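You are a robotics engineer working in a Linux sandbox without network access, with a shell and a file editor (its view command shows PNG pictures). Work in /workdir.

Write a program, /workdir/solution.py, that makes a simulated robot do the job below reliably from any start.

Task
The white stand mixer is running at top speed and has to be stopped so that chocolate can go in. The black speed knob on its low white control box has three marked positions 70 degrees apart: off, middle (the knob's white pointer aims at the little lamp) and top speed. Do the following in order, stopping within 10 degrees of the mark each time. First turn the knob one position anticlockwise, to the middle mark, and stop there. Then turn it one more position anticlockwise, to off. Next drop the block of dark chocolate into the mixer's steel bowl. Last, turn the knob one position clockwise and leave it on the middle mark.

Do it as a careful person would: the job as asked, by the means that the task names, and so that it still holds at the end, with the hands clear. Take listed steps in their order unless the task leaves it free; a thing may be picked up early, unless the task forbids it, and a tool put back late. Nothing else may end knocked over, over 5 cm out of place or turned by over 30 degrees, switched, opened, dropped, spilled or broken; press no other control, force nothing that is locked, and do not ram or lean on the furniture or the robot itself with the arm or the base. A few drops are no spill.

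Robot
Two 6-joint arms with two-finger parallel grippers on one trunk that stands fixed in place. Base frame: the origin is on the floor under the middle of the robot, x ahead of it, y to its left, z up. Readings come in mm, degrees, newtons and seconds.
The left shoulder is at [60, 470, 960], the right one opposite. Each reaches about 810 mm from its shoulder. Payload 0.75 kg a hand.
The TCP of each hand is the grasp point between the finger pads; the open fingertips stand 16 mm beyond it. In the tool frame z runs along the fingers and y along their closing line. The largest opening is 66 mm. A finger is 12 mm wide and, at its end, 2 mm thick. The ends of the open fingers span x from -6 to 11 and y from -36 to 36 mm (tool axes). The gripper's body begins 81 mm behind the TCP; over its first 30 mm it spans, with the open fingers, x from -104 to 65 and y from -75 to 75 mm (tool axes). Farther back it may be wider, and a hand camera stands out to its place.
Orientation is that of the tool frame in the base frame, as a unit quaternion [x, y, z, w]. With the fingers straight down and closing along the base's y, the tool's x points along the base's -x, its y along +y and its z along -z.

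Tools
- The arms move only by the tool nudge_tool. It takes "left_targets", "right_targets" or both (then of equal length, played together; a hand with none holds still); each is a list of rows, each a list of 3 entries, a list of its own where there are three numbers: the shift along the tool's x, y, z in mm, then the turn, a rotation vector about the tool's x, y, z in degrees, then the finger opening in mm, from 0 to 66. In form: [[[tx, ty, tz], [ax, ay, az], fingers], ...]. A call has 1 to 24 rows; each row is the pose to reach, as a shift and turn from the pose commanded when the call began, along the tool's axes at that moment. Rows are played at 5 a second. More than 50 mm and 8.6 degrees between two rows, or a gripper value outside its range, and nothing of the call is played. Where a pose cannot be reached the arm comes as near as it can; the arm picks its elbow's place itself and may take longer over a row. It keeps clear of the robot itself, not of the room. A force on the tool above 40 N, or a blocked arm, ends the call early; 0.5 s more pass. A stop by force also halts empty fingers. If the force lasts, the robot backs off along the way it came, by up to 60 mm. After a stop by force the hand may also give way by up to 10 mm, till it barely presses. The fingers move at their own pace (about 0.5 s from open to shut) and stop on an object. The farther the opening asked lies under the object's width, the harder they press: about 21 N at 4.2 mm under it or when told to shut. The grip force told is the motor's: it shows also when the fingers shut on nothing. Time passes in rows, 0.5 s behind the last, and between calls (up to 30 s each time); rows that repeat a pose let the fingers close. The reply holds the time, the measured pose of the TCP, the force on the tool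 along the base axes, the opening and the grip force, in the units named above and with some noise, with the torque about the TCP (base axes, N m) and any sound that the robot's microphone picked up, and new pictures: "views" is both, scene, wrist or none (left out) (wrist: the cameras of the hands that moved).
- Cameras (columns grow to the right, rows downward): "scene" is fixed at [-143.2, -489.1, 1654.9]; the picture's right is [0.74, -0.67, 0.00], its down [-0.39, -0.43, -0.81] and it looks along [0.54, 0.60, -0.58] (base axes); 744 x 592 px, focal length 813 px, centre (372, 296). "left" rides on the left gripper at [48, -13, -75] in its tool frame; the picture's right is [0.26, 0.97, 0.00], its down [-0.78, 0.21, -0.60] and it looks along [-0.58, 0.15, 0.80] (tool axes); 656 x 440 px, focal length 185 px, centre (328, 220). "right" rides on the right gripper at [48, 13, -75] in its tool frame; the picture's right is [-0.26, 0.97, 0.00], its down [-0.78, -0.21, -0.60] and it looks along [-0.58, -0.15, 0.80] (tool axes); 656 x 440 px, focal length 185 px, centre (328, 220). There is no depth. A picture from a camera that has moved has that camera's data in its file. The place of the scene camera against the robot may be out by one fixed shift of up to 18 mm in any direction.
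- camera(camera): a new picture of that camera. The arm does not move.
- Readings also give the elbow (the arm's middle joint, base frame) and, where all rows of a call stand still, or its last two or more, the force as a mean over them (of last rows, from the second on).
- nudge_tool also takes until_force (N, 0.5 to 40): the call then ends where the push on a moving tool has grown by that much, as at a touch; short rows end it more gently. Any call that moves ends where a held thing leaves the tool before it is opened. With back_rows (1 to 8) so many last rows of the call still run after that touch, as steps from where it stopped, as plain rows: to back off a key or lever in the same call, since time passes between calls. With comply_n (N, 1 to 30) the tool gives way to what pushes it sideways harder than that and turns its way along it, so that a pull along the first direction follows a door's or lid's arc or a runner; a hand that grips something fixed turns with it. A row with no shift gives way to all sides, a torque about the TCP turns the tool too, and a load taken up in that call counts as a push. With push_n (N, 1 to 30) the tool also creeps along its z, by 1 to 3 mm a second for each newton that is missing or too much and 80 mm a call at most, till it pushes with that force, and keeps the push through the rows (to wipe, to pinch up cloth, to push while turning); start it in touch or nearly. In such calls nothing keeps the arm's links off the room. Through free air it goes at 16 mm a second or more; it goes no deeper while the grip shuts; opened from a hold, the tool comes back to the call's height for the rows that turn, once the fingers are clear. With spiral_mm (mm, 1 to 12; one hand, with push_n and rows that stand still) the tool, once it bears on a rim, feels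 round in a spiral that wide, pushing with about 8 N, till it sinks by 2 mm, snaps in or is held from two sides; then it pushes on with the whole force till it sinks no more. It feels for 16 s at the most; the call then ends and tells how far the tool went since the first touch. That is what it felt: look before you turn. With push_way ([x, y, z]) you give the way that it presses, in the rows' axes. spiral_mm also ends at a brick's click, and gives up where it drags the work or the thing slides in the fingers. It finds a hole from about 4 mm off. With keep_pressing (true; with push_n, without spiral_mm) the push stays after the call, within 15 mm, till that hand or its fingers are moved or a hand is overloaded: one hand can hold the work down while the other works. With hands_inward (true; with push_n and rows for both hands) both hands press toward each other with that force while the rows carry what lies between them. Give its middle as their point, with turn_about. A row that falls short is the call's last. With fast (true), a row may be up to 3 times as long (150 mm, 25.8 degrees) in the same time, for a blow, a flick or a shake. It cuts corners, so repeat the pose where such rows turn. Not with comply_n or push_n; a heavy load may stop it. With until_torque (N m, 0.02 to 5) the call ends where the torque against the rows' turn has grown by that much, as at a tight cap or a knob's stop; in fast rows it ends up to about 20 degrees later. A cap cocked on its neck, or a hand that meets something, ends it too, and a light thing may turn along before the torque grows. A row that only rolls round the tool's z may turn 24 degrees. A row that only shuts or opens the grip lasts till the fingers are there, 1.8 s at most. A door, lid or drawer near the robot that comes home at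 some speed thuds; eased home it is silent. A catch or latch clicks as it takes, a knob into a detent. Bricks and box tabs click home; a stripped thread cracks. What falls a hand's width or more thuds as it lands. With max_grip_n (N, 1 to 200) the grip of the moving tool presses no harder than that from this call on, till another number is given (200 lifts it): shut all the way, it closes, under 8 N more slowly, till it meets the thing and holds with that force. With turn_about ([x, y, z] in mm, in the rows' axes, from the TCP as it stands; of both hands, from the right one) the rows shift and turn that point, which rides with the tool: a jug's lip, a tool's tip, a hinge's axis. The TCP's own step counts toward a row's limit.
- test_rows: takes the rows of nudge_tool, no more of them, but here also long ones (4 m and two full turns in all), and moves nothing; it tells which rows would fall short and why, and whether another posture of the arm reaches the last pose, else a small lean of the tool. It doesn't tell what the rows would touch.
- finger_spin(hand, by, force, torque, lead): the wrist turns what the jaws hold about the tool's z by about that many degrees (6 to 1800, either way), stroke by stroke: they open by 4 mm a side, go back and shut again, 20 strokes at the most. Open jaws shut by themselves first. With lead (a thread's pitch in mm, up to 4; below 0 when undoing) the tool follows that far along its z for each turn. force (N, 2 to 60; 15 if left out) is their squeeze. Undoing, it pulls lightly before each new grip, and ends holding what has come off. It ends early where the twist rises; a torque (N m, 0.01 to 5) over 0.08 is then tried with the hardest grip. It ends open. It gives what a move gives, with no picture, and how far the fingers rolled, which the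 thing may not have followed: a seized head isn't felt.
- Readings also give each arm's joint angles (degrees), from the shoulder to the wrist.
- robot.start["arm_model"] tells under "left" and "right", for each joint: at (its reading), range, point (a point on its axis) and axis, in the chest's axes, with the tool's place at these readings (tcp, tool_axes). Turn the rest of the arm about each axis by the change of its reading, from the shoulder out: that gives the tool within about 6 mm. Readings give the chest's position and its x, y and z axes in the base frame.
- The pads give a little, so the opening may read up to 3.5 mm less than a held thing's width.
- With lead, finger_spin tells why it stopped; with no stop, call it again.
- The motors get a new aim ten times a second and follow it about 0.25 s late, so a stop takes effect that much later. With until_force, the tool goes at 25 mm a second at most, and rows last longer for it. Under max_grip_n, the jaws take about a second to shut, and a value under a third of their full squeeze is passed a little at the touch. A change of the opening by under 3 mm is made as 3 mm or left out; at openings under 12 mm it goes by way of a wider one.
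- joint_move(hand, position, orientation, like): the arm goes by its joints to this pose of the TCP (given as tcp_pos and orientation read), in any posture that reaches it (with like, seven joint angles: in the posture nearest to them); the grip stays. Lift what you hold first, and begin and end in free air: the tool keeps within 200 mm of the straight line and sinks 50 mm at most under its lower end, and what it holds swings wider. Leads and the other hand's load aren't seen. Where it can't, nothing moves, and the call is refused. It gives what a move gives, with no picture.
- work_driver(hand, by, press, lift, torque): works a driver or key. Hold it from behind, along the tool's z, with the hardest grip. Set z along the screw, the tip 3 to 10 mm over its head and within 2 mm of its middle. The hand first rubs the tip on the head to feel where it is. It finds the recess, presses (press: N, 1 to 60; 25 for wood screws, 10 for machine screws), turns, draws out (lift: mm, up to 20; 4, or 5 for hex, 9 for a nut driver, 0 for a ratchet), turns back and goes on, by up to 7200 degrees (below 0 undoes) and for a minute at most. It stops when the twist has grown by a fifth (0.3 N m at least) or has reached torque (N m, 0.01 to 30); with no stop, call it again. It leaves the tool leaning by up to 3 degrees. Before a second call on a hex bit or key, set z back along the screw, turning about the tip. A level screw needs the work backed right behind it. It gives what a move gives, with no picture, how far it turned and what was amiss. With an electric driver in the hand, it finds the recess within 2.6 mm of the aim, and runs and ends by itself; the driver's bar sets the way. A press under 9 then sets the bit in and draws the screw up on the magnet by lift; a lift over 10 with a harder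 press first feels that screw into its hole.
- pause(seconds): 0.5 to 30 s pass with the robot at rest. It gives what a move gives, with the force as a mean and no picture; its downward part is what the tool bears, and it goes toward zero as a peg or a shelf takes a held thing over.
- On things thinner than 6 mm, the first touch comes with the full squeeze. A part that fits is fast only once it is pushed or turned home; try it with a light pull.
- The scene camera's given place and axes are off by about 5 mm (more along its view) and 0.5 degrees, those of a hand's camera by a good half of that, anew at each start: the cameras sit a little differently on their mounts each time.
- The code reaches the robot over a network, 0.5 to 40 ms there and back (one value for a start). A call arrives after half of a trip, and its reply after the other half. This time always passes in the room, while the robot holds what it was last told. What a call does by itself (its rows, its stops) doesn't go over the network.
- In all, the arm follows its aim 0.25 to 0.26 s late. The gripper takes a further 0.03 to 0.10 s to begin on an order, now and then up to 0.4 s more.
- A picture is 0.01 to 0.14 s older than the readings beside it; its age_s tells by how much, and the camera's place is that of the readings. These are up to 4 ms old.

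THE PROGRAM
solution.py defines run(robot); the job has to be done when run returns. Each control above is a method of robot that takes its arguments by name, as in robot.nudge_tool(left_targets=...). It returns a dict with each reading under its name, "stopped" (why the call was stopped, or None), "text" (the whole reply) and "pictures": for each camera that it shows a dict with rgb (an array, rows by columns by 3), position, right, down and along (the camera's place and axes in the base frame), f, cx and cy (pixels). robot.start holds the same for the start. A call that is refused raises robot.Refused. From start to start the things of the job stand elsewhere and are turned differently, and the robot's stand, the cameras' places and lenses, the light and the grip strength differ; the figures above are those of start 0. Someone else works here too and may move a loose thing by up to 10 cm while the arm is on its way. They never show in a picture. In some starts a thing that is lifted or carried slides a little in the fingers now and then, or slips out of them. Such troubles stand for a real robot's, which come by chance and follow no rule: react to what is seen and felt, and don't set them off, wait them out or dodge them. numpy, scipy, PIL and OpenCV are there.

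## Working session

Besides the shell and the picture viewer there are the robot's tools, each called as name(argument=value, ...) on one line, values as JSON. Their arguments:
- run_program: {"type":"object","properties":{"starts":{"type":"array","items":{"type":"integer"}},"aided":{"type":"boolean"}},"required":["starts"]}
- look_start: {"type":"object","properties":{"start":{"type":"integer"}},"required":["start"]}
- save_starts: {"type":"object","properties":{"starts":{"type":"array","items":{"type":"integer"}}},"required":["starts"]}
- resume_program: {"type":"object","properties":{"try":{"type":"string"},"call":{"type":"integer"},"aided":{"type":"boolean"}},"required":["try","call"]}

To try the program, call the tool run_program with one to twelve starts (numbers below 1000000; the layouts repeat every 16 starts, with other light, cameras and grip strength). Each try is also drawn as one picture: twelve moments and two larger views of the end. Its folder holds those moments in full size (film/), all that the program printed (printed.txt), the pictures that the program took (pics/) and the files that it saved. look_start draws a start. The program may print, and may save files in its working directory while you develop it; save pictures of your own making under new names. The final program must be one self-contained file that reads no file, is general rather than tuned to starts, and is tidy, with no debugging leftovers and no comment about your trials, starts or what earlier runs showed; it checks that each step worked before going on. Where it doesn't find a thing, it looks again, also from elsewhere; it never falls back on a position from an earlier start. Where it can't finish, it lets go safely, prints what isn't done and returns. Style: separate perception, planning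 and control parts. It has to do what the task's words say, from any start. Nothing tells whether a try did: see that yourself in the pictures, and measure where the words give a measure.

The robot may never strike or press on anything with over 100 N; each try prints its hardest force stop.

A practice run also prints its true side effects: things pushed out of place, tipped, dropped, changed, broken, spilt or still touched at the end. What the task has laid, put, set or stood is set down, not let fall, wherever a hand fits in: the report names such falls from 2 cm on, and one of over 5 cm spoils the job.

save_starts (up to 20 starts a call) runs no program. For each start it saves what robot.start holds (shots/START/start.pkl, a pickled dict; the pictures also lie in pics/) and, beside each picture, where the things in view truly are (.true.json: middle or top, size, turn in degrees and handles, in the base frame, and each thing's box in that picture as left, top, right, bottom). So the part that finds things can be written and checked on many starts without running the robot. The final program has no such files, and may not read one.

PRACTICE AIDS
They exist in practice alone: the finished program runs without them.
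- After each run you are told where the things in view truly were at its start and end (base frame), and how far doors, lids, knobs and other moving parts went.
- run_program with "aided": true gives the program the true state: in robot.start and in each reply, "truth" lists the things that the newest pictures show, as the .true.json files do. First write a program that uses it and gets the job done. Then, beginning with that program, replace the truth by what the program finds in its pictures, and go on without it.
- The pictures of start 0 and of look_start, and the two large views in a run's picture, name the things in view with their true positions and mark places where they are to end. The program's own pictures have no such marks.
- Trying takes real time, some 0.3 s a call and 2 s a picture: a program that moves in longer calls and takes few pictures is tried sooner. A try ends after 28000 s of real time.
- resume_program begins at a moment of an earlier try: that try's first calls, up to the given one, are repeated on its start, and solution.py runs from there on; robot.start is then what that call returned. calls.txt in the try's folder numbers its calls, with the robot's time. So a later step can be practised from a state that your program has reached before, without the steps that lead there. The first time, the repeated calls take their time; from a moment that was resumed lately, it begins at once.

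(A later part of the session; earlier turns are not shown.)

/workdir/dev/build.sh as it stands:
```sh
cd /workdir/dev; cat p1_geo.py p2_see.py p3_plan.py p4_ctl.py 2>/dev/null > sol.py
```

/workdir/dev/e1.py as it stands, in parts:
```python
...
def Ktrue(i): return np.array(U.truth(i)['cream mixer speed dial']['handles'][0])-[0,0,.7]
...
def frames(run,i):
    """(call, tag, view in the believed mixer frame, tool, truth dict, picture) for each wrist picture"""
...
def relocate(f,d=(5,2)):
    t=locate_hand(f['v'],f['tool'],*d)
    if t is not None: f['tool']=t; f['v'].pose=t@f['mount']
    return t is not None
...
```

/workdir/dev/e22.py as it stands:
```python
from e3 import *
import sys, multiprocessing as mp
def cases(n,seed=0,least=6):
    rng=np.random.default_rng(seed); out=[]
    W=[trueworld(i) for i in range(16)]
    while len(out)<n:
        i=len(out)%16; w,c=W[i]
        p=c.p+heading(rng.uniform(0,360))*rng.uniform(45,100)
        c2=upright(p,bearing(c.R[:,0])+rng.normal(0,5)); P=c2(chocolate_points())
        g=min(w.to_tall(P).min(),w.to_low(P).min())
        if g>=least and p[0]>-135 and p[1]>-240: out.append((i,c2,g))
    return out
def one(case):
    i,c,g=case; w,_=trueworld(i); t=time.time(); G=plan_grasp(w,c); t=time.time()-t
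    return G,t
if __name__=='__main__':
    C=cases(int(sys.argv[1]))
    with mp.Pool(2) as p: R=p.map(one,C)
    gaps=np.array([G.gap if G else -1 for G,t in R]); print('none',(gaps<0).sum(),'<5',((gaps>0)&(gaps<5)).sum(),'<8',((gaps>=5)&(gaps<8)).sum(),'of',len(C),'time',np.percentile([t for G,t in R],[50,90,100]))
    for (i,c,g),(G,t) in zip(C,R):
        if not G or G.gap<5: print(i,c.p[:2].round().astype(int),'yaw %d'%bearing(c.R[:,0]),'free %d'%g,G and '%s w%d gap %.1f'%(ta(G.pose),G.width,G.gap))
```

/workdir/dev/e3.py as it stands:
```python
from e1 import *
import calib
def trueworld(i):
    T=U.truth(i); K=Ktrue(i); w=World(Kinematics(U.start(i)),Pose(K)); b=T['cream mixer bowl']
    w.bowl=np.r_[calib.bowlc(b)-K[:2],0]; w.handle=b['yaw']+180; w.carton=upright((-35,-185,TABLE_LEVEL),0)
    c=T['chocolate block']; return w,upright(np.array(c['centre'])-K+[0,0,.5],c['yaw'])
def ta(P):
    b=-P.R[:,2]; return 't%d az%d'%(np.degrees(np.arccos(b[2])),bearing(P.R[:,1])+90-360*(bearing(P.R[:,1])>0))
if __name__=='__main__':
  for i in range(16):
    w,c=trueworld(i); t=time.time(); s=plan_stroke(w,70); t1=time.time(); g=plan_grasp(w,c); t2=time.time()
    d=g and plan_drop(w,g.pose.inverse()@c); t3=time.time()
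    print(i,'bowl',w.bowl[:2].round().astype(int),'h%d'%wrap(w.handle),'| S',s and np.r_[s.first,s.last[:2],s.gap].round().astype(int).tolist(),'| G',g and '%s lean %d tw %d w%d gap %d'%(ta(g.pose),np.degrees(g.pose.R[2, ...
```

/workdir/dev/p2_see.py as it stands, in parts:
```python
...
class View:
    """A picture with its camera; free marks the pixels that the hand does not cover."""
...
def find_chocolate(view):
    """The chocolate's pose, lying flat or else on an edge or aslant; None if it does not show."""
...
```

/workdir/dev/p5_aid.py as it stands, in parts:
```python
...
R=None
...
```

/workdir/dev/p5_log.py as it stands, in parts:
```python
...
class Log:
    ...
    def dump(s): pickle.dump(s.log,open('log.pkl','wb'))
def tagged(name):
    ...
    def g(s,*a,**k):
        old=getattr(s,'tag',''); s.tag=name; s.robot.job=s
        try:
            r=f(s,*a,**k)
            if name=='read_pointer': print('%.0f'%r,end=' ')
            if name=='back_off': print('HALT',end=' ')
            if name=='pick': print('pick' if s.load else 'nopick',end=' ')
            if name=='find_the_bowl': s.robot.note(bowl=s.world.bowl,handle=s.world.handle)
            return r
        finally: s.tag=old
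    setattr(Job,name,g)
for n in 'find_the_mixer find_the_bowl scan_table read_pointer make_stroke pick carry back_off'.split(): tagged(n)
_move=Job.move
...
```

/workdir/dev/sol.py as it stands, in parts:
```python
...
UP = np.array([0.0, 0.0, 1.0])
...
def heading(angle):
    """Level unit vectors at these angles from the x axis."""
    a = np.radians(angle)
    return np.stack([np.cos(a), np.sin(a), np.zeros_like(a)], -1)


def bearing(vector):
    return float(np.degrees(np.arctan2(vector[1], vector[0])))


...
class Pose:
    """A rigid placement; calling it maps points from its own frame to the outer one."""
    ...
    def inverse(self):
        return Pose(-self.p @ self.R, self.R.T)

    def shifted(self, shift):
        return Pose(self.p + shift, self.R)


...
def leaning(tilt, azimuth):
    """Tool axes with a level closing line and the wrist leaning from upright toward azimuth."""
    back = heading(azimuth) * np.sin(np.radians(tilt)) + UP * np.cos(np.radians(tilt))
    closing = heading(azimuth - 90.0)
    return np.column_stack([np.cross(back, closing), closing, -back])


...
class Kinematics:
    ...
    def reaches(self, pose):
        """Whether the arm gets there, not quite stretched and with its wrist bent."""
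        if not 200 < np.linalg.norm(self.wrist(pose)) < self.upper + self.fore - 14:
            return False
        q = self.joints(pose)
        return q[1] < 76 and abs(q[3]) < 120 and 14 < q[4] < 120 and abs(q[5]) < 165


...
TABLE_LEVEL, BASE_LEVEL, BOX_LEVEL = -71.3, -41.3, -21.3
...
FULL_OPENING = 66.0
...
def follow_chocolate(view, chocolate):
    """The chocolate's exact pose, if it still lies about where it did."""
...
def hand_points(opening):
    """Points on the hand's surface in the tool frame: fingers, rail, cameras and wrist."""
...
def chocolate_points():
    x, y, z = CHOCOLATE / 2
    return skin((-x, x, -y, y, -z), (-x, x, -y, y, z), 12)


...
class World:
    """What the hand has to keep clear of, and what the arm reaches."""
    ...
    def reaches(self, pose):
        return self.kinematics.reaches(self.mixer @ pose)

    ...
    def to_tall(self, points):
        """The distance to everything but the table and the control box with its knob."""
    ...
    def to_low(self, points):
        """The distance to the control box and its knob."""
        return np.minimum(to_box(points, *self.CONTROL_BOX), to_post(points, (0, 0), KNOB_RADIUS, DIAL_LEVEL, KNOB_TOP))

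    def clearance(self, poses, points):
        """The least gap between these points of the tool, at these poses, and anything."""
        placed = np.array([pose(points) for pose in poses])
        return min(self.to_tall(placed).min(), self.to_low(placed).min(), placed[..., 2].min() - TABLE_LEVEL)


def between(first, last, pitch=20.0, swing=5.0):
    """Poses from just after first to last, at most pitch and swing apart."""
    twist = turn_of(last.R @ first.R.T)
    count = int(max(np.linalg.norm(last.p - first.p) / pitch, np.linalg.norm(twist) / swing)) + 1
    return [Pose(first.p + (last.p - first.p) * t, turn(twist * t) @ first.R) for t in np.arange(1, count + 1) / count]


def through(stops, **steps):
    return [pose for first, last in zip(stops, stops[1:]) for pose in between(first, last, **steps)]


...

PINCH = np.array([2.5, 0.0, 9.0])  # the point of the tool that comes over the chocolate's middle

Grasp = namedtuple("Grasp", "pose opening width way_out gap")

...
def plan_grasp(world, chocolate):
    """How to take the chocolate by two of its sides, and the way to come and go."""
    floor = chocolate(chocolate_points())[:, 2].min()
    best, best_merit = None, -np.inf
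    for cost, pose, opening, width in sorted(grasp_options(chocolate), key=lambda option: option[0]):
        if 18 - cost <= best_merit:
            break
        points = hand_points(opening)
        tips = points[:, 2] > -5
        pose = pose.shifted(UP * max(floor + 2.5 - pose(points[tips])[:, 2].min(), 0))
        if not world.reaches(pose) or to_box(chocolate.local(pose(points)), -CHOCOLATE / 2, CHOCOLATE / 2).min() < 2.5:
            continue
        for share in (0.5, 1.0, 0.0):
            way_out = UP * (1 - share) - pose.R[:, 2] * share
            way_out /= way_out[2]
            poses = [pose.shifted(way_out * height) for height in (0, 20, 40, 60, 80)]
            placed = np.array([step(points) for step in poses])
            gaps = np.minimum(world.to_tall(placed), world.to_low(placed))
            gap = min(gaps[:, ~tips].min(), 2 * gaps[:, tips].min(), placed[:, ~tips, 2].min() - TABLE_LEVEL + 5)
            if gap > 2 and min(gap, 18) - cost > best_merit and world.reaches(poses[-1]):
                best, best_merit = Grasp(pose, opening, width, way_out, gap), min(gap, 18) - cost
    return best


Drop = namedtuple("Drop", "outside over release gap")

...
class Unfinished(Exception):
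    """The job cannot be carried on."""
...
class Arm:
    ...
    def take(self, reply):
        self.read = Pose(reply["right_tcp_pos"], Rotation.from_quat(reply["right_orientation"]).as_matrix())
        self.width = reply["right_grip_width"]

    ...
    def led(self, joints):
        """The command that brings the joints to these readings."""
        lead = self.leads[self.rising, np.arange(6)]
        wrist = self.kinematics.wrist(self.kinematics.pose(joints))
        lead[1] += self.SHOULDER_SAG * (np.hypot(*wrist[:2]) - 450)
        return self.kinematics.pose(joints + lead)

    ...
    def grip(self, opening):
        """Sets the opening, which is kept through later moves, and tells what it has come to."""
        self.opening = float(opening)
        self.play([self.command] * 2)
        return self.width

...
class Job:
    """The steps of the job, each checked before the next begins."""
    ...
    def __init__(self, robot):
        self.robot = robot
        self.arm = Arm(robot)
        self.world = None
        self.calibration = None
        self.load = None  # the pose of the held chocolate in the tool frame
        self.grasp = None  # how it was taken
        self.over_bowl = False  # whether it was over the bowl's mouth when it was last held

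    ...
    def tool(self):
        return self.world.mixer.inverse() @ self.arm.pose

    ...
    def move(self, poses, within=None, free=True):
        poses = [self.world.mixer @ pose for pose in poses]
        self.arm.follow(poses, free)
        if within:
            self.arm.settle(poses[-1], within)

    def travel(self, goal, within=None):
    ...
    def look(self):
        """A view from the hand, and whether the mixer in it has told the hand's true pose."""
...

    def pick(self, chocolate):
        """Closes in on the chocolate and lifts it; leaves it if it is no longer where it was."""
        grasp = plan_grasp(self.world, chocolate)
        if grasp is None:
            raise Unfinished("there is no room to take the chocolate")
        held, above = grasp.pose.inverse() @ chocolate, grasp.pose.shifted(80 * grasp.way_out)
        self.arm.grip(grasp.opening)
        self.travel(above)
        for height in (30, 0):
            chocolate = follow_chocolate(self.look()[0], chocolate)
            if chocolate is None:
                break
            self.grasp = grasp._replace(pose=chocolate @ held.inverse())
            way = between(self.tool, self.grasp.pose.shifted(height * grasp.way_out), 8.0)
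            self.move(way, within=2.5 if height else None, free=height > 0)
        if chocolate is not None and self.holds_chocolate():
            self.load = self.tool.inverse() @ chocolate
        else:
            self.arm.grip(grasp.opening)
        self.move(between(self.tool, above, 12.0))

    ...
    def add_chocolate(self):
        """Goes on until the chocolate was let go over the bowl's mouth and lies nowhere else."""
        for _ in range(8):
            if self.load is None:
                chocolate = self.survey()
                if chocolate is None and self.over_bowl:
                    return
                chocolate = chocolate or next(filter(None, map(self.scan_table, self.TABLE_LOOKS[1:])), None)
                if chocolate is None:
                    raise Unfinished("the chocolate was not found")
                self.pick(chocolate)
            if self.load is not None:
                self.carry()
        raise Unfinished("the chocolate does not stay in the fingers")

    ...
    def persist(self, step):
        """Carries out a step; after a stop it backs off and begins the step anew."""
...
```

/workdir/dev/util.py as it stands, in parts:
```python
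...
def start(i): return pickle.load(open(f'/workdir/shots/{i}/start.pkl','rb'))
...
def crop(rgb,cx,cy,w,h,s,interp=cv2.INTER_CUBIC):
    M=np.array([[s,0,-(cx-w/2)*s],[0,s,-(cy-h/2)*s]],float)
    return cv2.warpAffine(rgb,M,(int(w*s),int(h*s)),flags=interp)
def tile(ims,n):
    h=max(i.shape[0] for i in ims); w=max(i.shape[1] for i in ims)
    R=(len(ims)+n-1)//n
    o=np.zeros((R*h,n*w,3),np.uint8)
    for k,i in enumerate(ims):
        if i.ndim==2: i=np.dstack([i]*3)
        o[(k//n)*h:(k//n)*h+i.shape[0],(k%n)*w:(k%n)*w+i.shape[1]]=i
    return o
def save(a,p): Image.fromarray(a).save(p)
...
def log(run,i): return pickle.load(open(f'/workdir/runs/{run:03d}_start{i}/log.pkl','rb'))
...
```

```bash
cd /workdir/dev; cp sol.py sol_v9.py; cp p3_plan.py p3_v9.bak; cp p4_ctl.py p4_v9.bak
python3 - <<'E'
s=open('p3_plan.py').read()
s=s.replace('''    def clearance(self, poses, points):
        """The least gap between these points of the tool, at these poses, and anything."""
        placed = np.array([pose(points) for pose in poses])
        return min(self.to_tall(placed).min(), self.to_low(placed).min(), placed[..., 2].min() - TABLE_LEVEL)
''','''    def to_things(self, points):
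        return np.minimum(self.to_tall(points), self.to_low(points))

    def clearance(self, poses, points):
        """The least gap between these points of the tool, at these poses, and anything."""
        placed = np.array([pose(points) for pose in poses])
        return min(self.to_things(placed).min(), placed[..., 2].min() - TABLE_LEVEL)
''')
s=s.replace('''            gaps = np.minimum(world.to_tall(placed), world.to_low(placed))
''','''            gaps = world.to_things(placed)
''')
s=s.replace('''Drop = namedtuple("Drop"''','''Slide = namedtuple("Slide", "pose shift way_out gap")


def slide_ways(world, chocolate):
    """Clear ways for the chocolate over the table, those to the most open places first."""
    block = chocolate(chocolate_points())
    least = min(world.to_things(block).min() - 1, 6)
    # The table reaches at least as far as the things that stand on it.
    edge = np.array([World.BODY[0][0][0] + 15, -150 if world.carton is None else world.carton.p[1]])
    ways = []
    for angle, length in itertools.product(range(0, 360, 10), range(20, 130, 15)):
        shift = heading(angle) * length
        end = chocolate.p + shift
        passed = block + shift * np.linspace(0, 1, 10)[:, None, None]
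        if (end[:2] >= np.minimum(edge, chocolate.p[:2])).all() and world.to_things(passed).min() > least:
            room = min(world.to_things(passed[-1]).min() + 35, world.to_tall(end + UP * 100))
            ways.append((min(room, 80) - 0.1 * length - 0.1 * max(end[0] + 80, 0), shift))
    return [shift for _, shift in sorted(ways, key=lambda way: -way[0])]


def plan_slide(world, chocolate):
    """How to draw the chocolate into the open with the shut fingertips on its top."""
    points = hand_points(0.0)
    top = chocolate(chocolate_points())[:, 2].max()
    best, best_merit = None, -np.inf
    for rank, shift in enumerate(slide_ways(world, chocolate)[:12]):
        for tilt, azimuth in itertools.product(range(-10, 51, 10), range(-230, -69, 10)):
            cost = 0.7 * rank + 0.08 * abs(tilt - 15) + 0.02 * abs(azimuth + 135)
            axes = leaning(tilt, azimuth)
            pose = Pose(chocolate.p - axes @ (2.5, 0, 16), axes)
            pose = pose.shifted(UP * (top - pose(points)[:, 2].min()))
            way_out = (UP - axes[:, 2]) / (1 - axes[2, 2])
            poses = [pose.shifted(shift * share + way_out * height) for share, height in
                     ((0, 0), (0.25, 0), (0.5, 0), (0.75, 0), (1, 0), (0, 30), (0, 60), (1, 30), (1, 60))]
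            needed = max(best_merit + cost, 4)
            if needed < 16 and all(world.clearance([step], points) > needed and world.reaches(step) for step in poses):
                gap = world.clearance(poses, points)
                best, best_merit = Slide(pose, shift, way_out, gap), min(gap, 16) - cost
    return best


Drop = namedtuple("Drop"''')
open('p3_plan.py','w').write(s)
s=open('p4_ctl.py').read()
s=s.replace('''    def pick(self, chocolate):
        """Closes in on the chocolate and lifts it; leaves it if it is no longer where it was."""
        grasp = plan_grasp(self.world, chocolate)
        if grasp is None:
            raise Unfinished("there is no room to take the chocolate")
''','''    def take(self, chocolate):
        """Picks the chocolate up or, where room is short, draws it into the open for the next go."""
        grasp = plan_grasp(self.world, chocolate)
        cramped = grasp is None or (grasp.gap < GRASP_ROOM and self.slides < 2)
        slide = plan_slide(self.world, chocolate) if cramped else None
        if slide is not None:
            self.draw_out(chocolate, slide)
        elif grasp is not None:
            self.pick(chocolate, grasp)
        else:
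            raise Unfinished("there is no room to take the chocolate")

    def draw_out(self, chocolate, slide):
        """Presses lightly on the chocolate and slides it; leaves it if it is no longer where it was."""
        self.arm.grip(0)
        self.travel(slide.pose.shifted(60 * slide.way_out))
        seen = follow_chocolate(self.look()[0], chocolate)
        if seen is None:
            return
        touch = slide.pose.shifted(seen.p - chocolate.p)
        self.move(between(self.tool, touch.shifted(15 * slide.way_out), 8.0), within=2.5)
        pressed = touch.shifted(-UP * (5.0 + 3 * self.slides))
        self.slides += 1
        self.move(through([self.tool, pressed, pressed.shifted(slide.shift)], pitch=6.0), free=False)
        self.move(between(self.tool, touch.shifted(slide.shift + 60 * slide.way_out), 12.0))
        self.arm.grip(FULL_OPENING)

    def pick(self, chocolate, grasp):
        """Closes in on the chocolate and lifts it; leaves it if it is no longer where it was."""
''')
s=s.replace("                self.pick(chocolate)\n","                self.take(chocolate)\n")
s=s.replace('''        self.over_bowl = False ''','''        self.slides = 0  # how often it was drawn over the table
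        self.over_bowl = False ''')
open('p4_ctl.py','w').write(s)
s=open('p3_plan.py').read()
s=s.replace('''comes over the chocolate's middle
''','''comes over the chocolate's middle
GRASP_ROOM = 7.0  # with a smaller gap around the hand, the chocolate is first drawn into the open
''')
open('p3_plan.py','w').write(s)
E
sh build.sh; cat build.sh
cat > e23.py <<'E'
from e22 import *
def two(case):
    i,c,g=case; w,_=trueworld(i); G=plan_grasp(w,c)
    if G and G.gap>=GRASP_ROOM: return None
    t=time.time(); S=plan_slide(w,c); t=time.time()-t
    G2=S and plan_grasp(w,c.shifted(S.shift))
    return '%d %s yaw %d free %d G %s | S %s | %.1fs'%(i,c.p[:2].round().astype(int),bearing(c.R[:,0]),g,G and '%.0f'%G.gap,S and '%s to %s gap %.0f then G %s'%(ta(S.pose),(c.p+S.shift)[:2].round().astype(int),S.gap,G2 and '%.0f'%G2.gap),t)
if __name__=='__main__':
    C=cases(int(sys.argv[1]),int(sys.argv[2]),float(sys.argv[3]))
    with mp.Pool(2) as p:
        for r in p.imap(two,C):
            if r: print(r)
E
OMP_NUM_THREADS=1 timeout 570 python3 e23.py 96 0 6
```

```text
cd /workdir/dev; cat p1_geo.py p2_see.py p3_plan.py p4_ctl.py 2>/dev/null > sol.py
1 [ -47 -118] yaw 18 free 9 G 5 | S t29 az-200 to [-108  -95] gap 17 then G 20 | 0.5s
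3 [-23 -87] yaw 171 free 17 G 2 | S t0 az-120 to [-103  -87] gap 16 then G 28 | 0.4s
14 [ -22 -119] yaw -11 free 11 G 2 | S t29 az-220 to [-97 -92] gap 17 then G 27 | 0.5s
3 [-29 -86] yaw 169 free 15 G 3 | S t0 az-120 to [-109  -86] gap 17 then G 28 | 0.4s
5 [  -4 -117] yaw 14 free 10 G None | S t40 az-210 to [-108  -80] gap 16 then G 25 | 0.6s
0 [-79   6] yaw -89 free 8 G None | S t40 az-150 to [-104  -38] gap 17 then G 15 | 0.5s
2 [-89  -3] yaw -81 free 14 G 4 | S t19 az-140 to [-106  -49] gap 17 then G 18 | 0.5s
5 [ 24 -97] yaw 21 free 20 G 2 | S t29 az-210 to [-101  -97] gap 10 then G 23 | 1.4s
3 [-29 -96] yaw 171 free 26 G 2 | S t19 az-210 to [-109  -96] gap 16 then G 27 | 0.5s
7 [ 19 -96] yaw -135 free 14 G 4 | S t29 az-210 to [-106  -96] gap 11 then G 19 | 1.0s
```

```bash
cd /workdir/dev; sed -i "s/make_stroke pick carry back_off'/make_stroke pick draw_out carry back_off'/; s/            if name=='back_off': print('HALT',end=' ')/            if name=='back_off': print('HALT',end=' ')\n            if name=='draw_out': print('slide',end=' ')/" p5_log.py; cat sol.py p5_log.py > ../solution.py
```

```text
(no output)
```

run_program(starts=[19])

```text
start 19: the program ran to its end; ended at 139 s after 88 calls; force stops 0; side effects: none; picture: runs/010_start19/film.png
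truly, at the start (base frame, mm): cream mixer speed dial middle [520.0, -75.0, 928.0], turned to 140.0 degrees (shut 0.0, open 140.0); chocolate block middle [415.0, -152.0, 868.0], turned 170.0 degrees; cream mixer bowl middle [485.0, 95.0, 958.0], turned -73.0 degrees; lid middle [485.0, -260.0, 991.0], turned -90.0 degrees; single cream carton middle [485.0, -260.0, 926.0], turned -90.0 degrees
truly, at the end (base frame, mm): cream mixer speed dial middle [520.0, -75.0, 928.0], turned to 71.7 degrees (shut 0.0, open 140.0); cream mixer bowl middle [485.0, 95.0, 958.0], turned -73.0 degrees; lid middle [485.0, -260.0, 991.0], turned -90.0 degrees; single cream carton middle [485.0, -260.0, 926.0], turned -90.0 degrees; cream mixer head middle [601.0, 80.0, 1169.0], turned to -0.0 degrees (shut 0.0, open 58.0); cream mixer whisk middle [515.0, 80.0, 962.0], turned to 77908.7 degrees (shut 0.0, open 360.0); cream dish middle [725.0, -240.0, 891.0], turned -90.0 degrees
truly, parts that move: cream mixer speed dial turns from 0 (shut) to 140 (open) degrees: 140 at the start, 3.4 to 140 on the way, 71.7 at the end; cream mixer head turns from 0 (shut) to 58 (open) degrees: -0 at the start, -0 to -0 on the way, -0 at the end; cream mixer whisk turns from 0 (shut) to 360 (open) degrees: 21295.1 at the start, 21295.1 to 77908.7 on the way, 77908.7 at the end
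-70 -0 1 66 pick 67 -2
```

View /workdir/runs/010_start19/film.png

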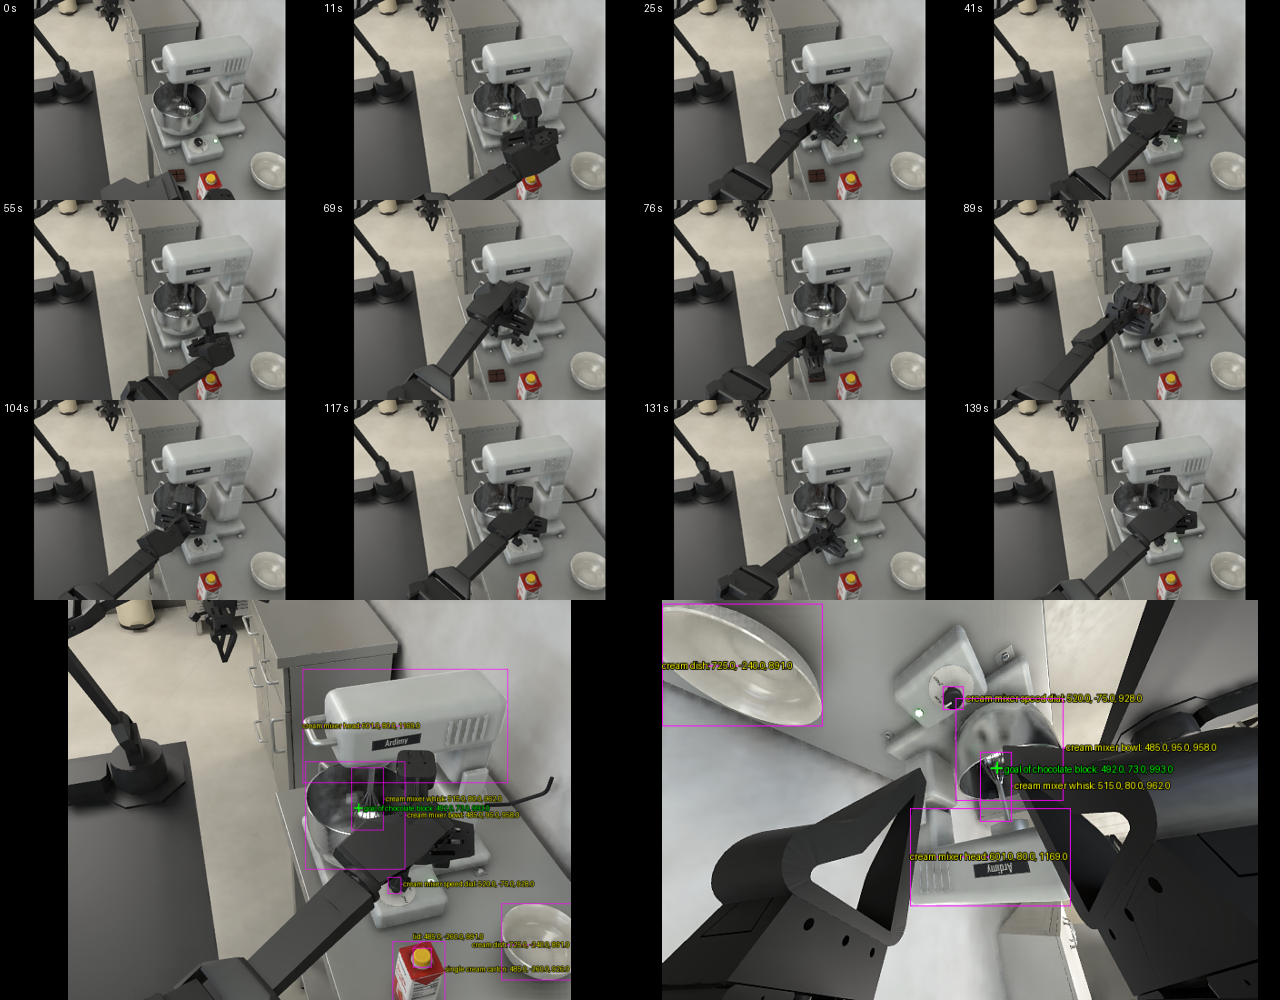

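```bash
cd /workdir/dev; tail -8 ../runs/009_start19/calls.txt | cut -c1-150; python3 - <<'E'
import util as U, numpy as np
from PIL import Image
import glob
f=sorted(glob.glob('/workdir/runs/010_start19/film/*.png'))
U.save(U.tile([U.crop(np.array(Image.open(p).convert('RGB')),430,330,200,200,2) for p in (f[0],f[7],f[8],f[9],f[10],f[11])],3),'/workdir/dev/tmp.png')
S=U.start(19); print(S.keys())
E
```

```text
54 79.2 s nudge_tool
55 84.6 s nudge_tool
56 84.6 s camera
57 88.1 s nudge_tool
58 88.1 s camera
59 91.5 s nudge_tool
60 91.6 s camera
61 99.3 s nudge_tool
dict_keys(['stopped', 'text', 'time', 'left_tcp_pos', 'left_orientation', 'left_force', 'left_moment', 'left_grip_width', 'left_grip_force', 'left_joint angles', 'left_elbow', 'right_tcp_pos', 'right_orientation', 'right_force', 'right_moment', 'right_grip_width', 'right_grip_force', 'right_joint angles', 'right_elbow', 'chest position', 'chest axes', 'pictures', 'arm_model'])
```

View /workdir/dev/tmp.png

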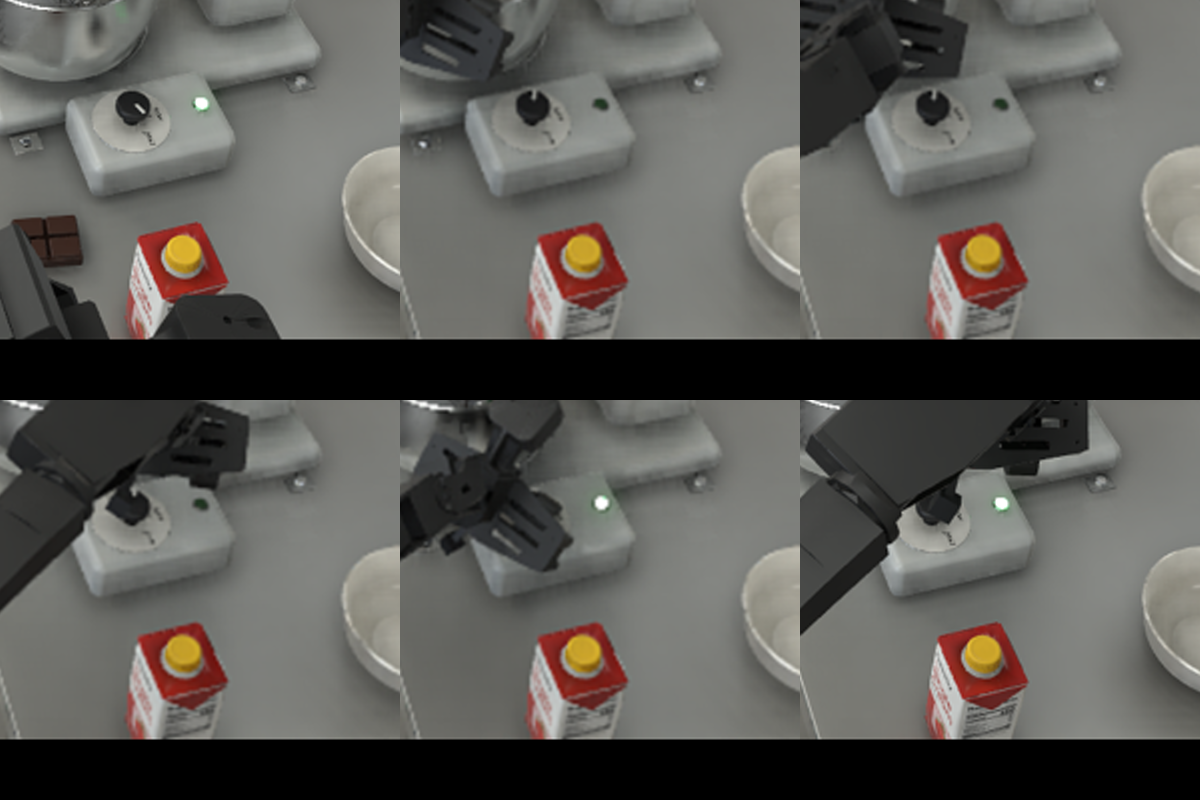

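```bash
cd /workdir/dev; python3 - <<'E'
import util as U, numpy as np, pickle
from PIL import Image
import glob
f=sorted(glob.glob('/workdir/runs/010_start19/film/*.png')); print(Image.open(f[0]).size)
U.save(U.tile([U.crop(np.array(Image.open(p).convert('RGB')),325,215,130,130,3) for p in (f[0],f[7],f[8],f[9],f[10],f[11])],3),'/workdir/dev/tmp.png')
E
cat > p6_resume.py <<'E'

class Res:
    def __init__(s,robot):
        s.r=robot; s.Refused=robot.Refused
        S=pickle.load(open('/workdir/shots/19/start.pkl','rb'))
        o=robot.nudge_tool(right_targets=[[[0,0,0],[0,0,0],66]],views='wrist')
        s.start={**S,**o}
    def __getattr__(s,n): return getattr(s.r,n)
def run(robot):
    r=Log(Res(robot)); job=Job(r)
    job.arm.command=job.arm.led(job.arm.joints)
    try:
        for step in (job.find_the_mixer,job.add_chocolate): job.persist(step)
    finally: r.dump()
E
cat sol.py p5_log.py p6_resume.py > ../solution.py
```

```text
(640, 400)
```

View /workdir/dev/tmp.png

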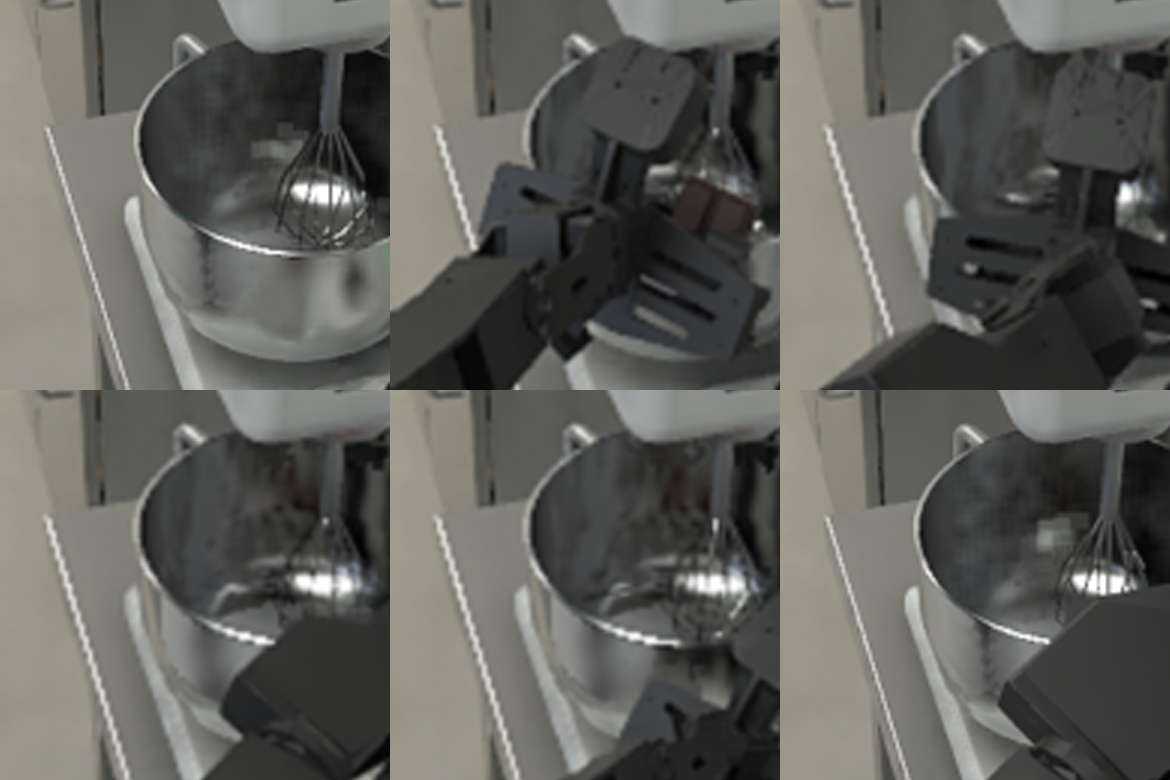

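resume_program(try="009_start19", call=61)

```text
start 19: the program ran to its end; ended at 230 s after 71 calls; force stops 0; side effects: none; picture: runs/011_start19/film.png
truly, at the start (base frame, mm): cream mixer speed dial middle [520.0, -75.0, 928.0], turned to 140.0 degrees (shut 0.0, open 140.0); chocolate block middle [415.0, -152.0, 868.0], turned 170.0 degrees; cream mixer bowl middle [485.0, 95.0, 958.0], turned -73.0 degrees; lid middle [485.0, -260.0, 991.0], turned -90.0 degrees; single cream carton middle [485.0, -260.0, 926.0], turned -90.0 degrees
truly, at the end (base frame, mm): cream mixer speed dial middle [520.0, -75.0, 928.0], turned to 3.3 degrees (shut 0.0, open 140.0); cream mixer bowl middle [485.0, 95.0, 958.0], turned -73.0 degrees; lid middle [485.0, -260.0, 991.0], turned -90.0 degrees; single cream carton middle [485.0, -260.0, 926.0], turned -90.0 degrees; cream mixer whisk middle [515.0, 80.0, 962.0], turned to 71041.8 degrees (shut 0.0, open 360.0); cream mixer head middle [601.0, 80.0, 1169.0], turned to -0.0 degrees (shut 0.0, open 58.0); cream dish middle [725.0, -240.0, 891.0], turned -90.0 degrees
truly, parts that move: cream mixer speed dial turns from 0 (shut) to 140 (open) degrees: 140 at the start, 3.3 to 140 on the way, 3.3 at the end; cream mixer head turns from 0 (shut) to 58 (open) degrees: -0 at the start, -0 to -0 on the way, -0 at the end; cream mixer whisk turns from 0 (shut) to 360 (open) degrees: 21281 at the start, 21281 to 71041.8 on the way, 71041.8 at the end
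HALT slide pick
```

```bash
cd /workdir/dev; python3 - <<'E'
from e1 import *
L=U.log(11,19); n_=0
for n,k,o,s in L:
    if n not in('note','start'): n_+=1
    if n=='nudge_tool' and (o['stopped'] or 'out of reach' in o['text']): print(n_,s['tag'],o['stopped'],o['text'][:300])
    if n=='nudge_tool' and s['tag']=='draw_out': print(n_,len(k['right_targets']),'pos',np.array(o['right_tcp_pos'])-Ktrue(3),'F',o['right_force'],'w',o['right_grip_width']); last='d'
    elif n=='note' and 'err' in k and last=='d': print('   err',k['err'],k['rot']); last=''
    elif n!='note': last=''
F=[f for f in frames(11,19) if f['tag'] in('draw_out','scan_table')]
for f in F:
    relocate(f,(2.5,1)); c=find_chocolate(f['v']); print(f['n'],f['tag'],c and (c.p,bearing(c.R[:,0])))
U.save(U.tile([f['pic']['rgb'] for f in F],2),'tmp.png')
E
```

```text
22 pick stopped in row 6 (right hand): the held thing left the tool; the commanded pose is now the measured one time: 138.4
left_tcp_pos: [300.1, 470.9, 1158.2]
left_orientation: [0.0, 1.0, -0.002, -0.005]
left_force: [-0.4, -0.2, -0.1]
left_moment: [-0.01, -0.03, 0.04]
left_grip_width: 65.9
left_grip_force: 0.0
left_joint angles: [-0.3, -19.2, 0.0, 90.7, 0.2, 109.1, -0.3]
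left_elbow: [18.0, 470.1, 1263.1]
ri
32 2 pos [ -97.7 -100.2  164.1] F [-17.5, -12.3, -11.3] w 0.0
33 18 pos [ -40.8 -103.2   10.7] F [2.3, 2.3, 4.9] w 0.0
   err [ 0.8 -2.2 -5.2] [-0.6  1.1 -0.9]
35 7 pos [ -22.9 -107.   -30.6] F [-2.1, -1.0, 4.8] w 0.0
   err [-1.3 -0.5 -1.8] [-0.2  0.6 -0.1]
36 21 pos [-102.7 -108.   -41.6] F [9.0, 11.5, 0.2] w 0.0
   err [ 4.6 -1.4  4.3] [ 0.2 -1.1 -0.2]
37 7 pos [-135.5 -102.7   15.5] F [1.4, -0.1, -8.7] w 0.0
   err [ 0.9 -3.5 -0.9] [-0.1 -0.5 -0.5]
38 2 pos [-136.1 -101.8   16.7] F [2.9, 4.0, -6.1] w 65.9
11 scan_table (array([-17. , -82.3, -62.7]), 170.84131386113802)
31 scan_table (array([-12.2, -84.3, -62.8]), -9.90657125968712)
34 draw_out None
45 scan_table (array([-100.8,  -85.4,  -62.7]), -9.645716060727738)
70 scan_table None
```

View /workdir/dev/tmp.png

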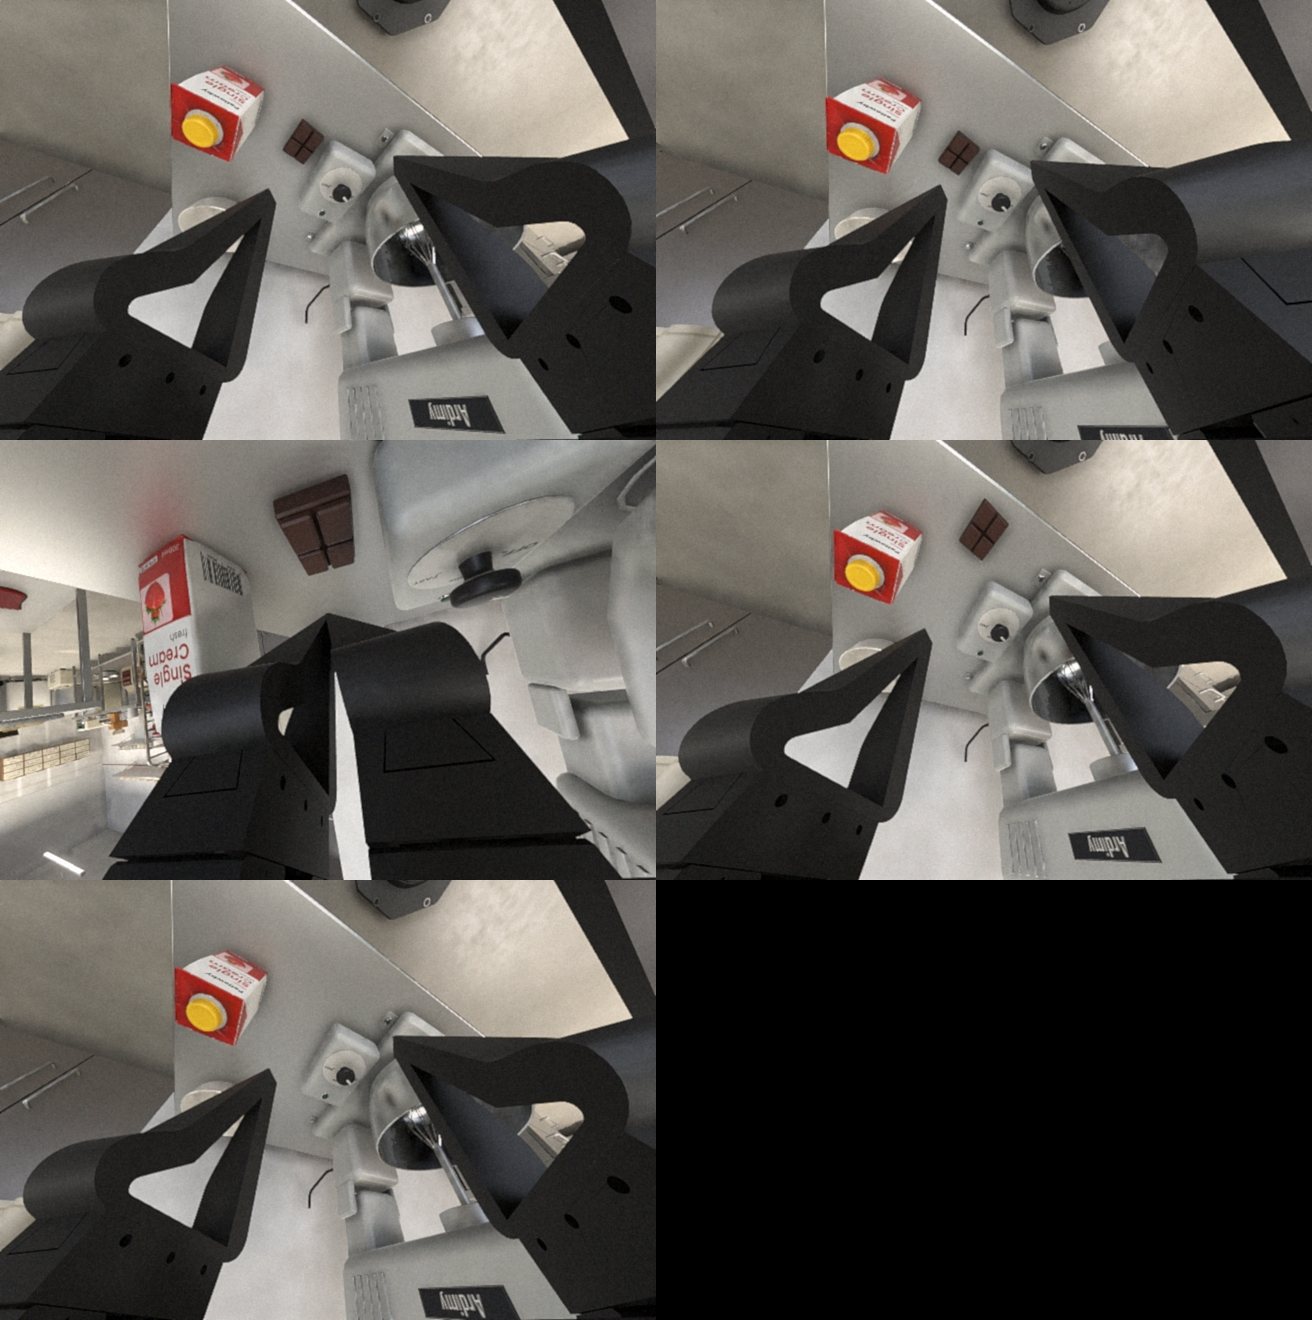

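```bash
cd /workdir/dev; python3 - <<'E'
from e3 import *
L=U.log(11,19); n_=0
for n,k,o,s in L:
    if n not in('note','start'): n_+=1
    if n=='nudge_tool' and s['tag'] in('pick','back_off'): print(n_,s['tag'],len(k['right_targets']),'pos',np.array(o['right_tcp_pos'])-Ktrue(3),ta(tool(o)),'lean %.0f'%np.degrees(tool(o).R[2,1]),'F',o['right_force'],'w',o['right_grip_width']); last='d'
    elif n=='note' and 'err' in k and last=='d': print('   err',k['err'],k['rot']); last=''
    elif n!='note': last=''
F=[f for f in frames(11,19) if f['tag'] in('pick',)]
U.save(U.tile([f['pic']['rgb'] for f in F[:2]],2),'tmp.png')
E
```

```text
12 pick 2 pos [-97.4 -96.7 176.4] t6 az-136 lean 4 F [-9.9, -8.1, -6.6] w 65.9
13 pick 10 pos [-15.7 -89.4  35.4] t6 az-101 lean 6 F [-24.7, -15.4, -6.4] w 65.9
   err [ 1.3 -0.8  5.3] [ 1.1  0.4 -0.4]
15 pick 9 pos [ -8.  -88.8 -15.8] t5 az-102 lean 5 F [5.1, 1.4, 5.6] w 65.9
16 pick 2 pos [-12.6 -85.3 -20.8] t5 az-101 lean 5 F [24.2, 16.2, 2.6] w 65.9
17 pick 2 pos [-17.4 -87.9 -23.4] t6 az-101 lean 6 F [12.3, 6.9, -3.7] w 65.9
18 pick 2 pos [-15.6 -85.9 -22.3] t5 az-101 lean 6 F [3.7, 0.7, -6.5] w 65.9
   err [-0.3  0.4 -0.9] [-0.1 -0.   0.1]
20 pick 5 pos [-14.7 -85.5 -46.7] t5 az-102 lean 5 F [2.6, 1.8, 6.0] w 65.9
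   err [1.2 0.9 5. ] [ 0.4 -0.7 -0. ]
21 pick 2 pos [-14.7 -85.6 -47. ] t5 az-102 lean 5 F [15.4, 9.1, 11.2] w 58.4
22 pick 8 pos [-16.4 -86.6   3.7] t5 az-101 lean 6 F [-18.4, -12.1, -5.3] w 0.0
23 back_off 2 pos [-16.3 -86.5   3.8] t5 az-101 lean 6 F [-17.2, -11.7, -5.1] w 0.0
24 back_off 2 pos [-16.2 -86.5   4. ] t5 az-101 lean 6 F [-11.1, -7.8, -2.8] w 47.5
25 back_off 7 pos [ -26.4 -129.3   38.8] t7 az-101 lean 8 F [23.9, 13.9, 1.7] w 47.5
   err [ -8.    5.  -15.2] [0.3 1.9 0.3]
46 pick 2 pos [ -99.3 -101.   180. ] t6 az-136 lean 4 F [-16.1, -11.2, -11.3] w 59.8
47 pick 12 pos [-106.7  -91.5   38.5] t7 az-194 lean -0 F [6.7, 5.2, 3.9] w 59.8
   err [ 1.2  1.7 11.9] [ 0.9 -1.  -0.2]
49 pick 9 pos [-103.3  -96.5  -26.5] t6 az-193 lean -1 F [0.8, 2.8, 5.4] w 59.8
50 pick 2 pos [-101.6  -95.1  -20.5] t6 az-194 lean -1 F [-6.6, -4.9, -5.1] w 59.8
51 pick 2 pos [-103.9  -97.1  -26.7] t6 az-193 lean -2 F [10.9, 10.9, 1.8] w 59.8
52 pick 2 pos [-103.1  -96.9  -26.2] t6 az-194 lean -1 F [-2.6, -2.0, -6.9] w 59.8
   err [ 0.2 -0.2 -3. ] [-0.   0.1 -0. ]
54 pick 5 pos [-99.7 -97.  -50.9] t6 az-194 lean -1 F [1.2, 2.3, 5.2] w 59.8
   err [-0.2  0.4  2.4] [0.2 0.1 0.1]
55 pick 2 pos [-99.3 -97.5 -51.4] t7 az-194 lean -1 F [-8.5, -6.9, 2.6] w 42.4
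56 pick 8 pos [-107.   -94.3   22.9] t6 az-193 lean -2 F [0.9, 0.3, -8.7] w 42.4
   err [ 1.1 -1.  -4.2] [-0.5  0.1  0. ]
```

View /workdir/dev/tmp.png

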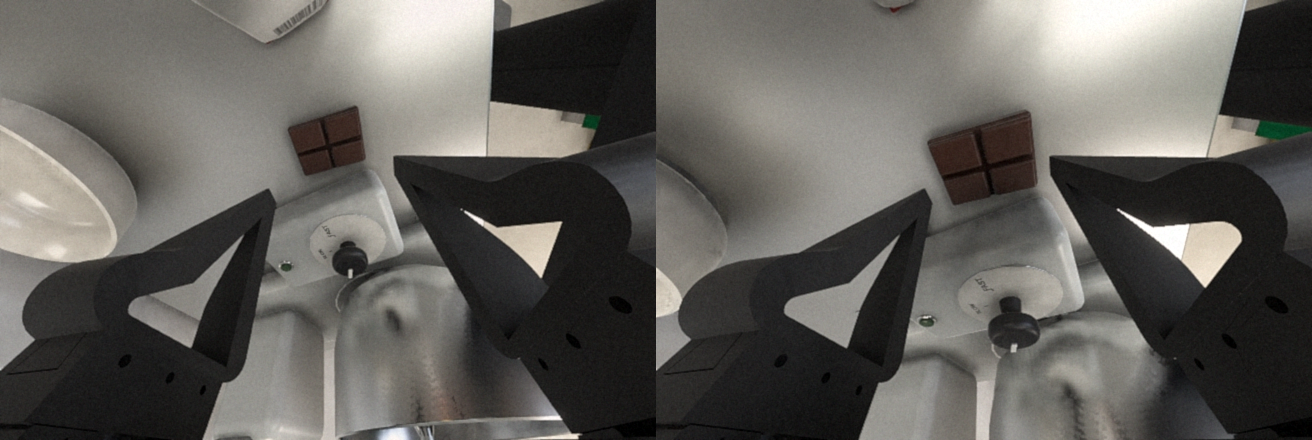

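```bash
cd /workdir/dev; python3 - <<'E'
from e3 import *
import glob,re
for d in sorted(glob.glob('../runs/0*')):
    run,i=map(int,re.findall(r'\d+',d.split('/')[-1]))
    if run<7: continue
    L=U.log(run,i); tag=None; out=[]; kn=[]
    for n,k,o,s in L:
        if s: tag=s['tag']
        if n=='note' and 'err' in k and tag=='pick' and not k['free']: out.append(k['err'].round(1).tolist())
        if n=='note' and 'err' in k and tag=='make_stroke' and k['within']==1.8: kn.append(round(float(np.linalg.norm(k['err'])),1))
    print(run,i,out,kn)
# drift between end of a move and the next picture
D=[]
for run,i in [(9,19),(9,22),(9,25),(10,19),(11,19)]:
    L=[l for l in U.log(run,i) if l[0] not in('note','start')]
    for a,b in zip(L,L[1:]):
        if a[0]=='nudge_tool' and b[0]=='camera' and 'right' in b[2]['pictures']:
            rd=View(b[2]['pictures']['right']).pose@Pose(*b[3]['gm']).inverse(); D.append(np.linalg.norm(rd.p-a[2]['right_tcp_pos']))
print(np.percentile(D,[50,90,100]))
E
```

```text
7 11 [] [0.6, 0.7, 1.2]
7 14 [] [0.4, 0.4]
7 5 [] [2.0, 1.8, 1.0]
7 8 [] [0.9, 1.5, 1.6, 1.6, 1.7, 1.2, 1.0]
8 1 [[0.3, 1.0, 0.7]] [1.3, 1.6, 0.9, 1.0]
8 13 [[0.3, 0.8, 1.4]] [0.4, 1.4, 1.1]
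8 15 [[0.2, -0.1, -1.0]] [0.8, 1.3, 0.4, 1.4]
8 2 [[0.0, 1.0, 0.2]] [1.8, 0.7, 1.1]
8 4 [[0.1, -0.9, 1.5]] [1.7, 0.4, 1.6]
8 7 [[-0.4, 0.1, 1.0]] [0.6, 1.7, 1.4]
9 19 [] [1.5, 0.3]
9 21 [[1.0, -0.4, 1.3]] [1.1, 1.1, 0.6]
9 22 [[-0.8, 0.6, 0.8]] [1.6, 1.3, 0.6]
9 25 [[-1.5, 2.7, -0.3]] [1.3, 1.3, 1.3]
9 28 [[0.9, 0.2, -1.7]] [1.1, 0.4, 1.4, 0.4, 1.6, 0.7]
10 19 [[-0.2, -0.6, 0.3]] [1.4, 1.7, 0.6]
11 19 [[1.2, 0.9, 5.0], [-0.2, 0.4, 2.4]] []
[1.4 2.5 3. ]
```

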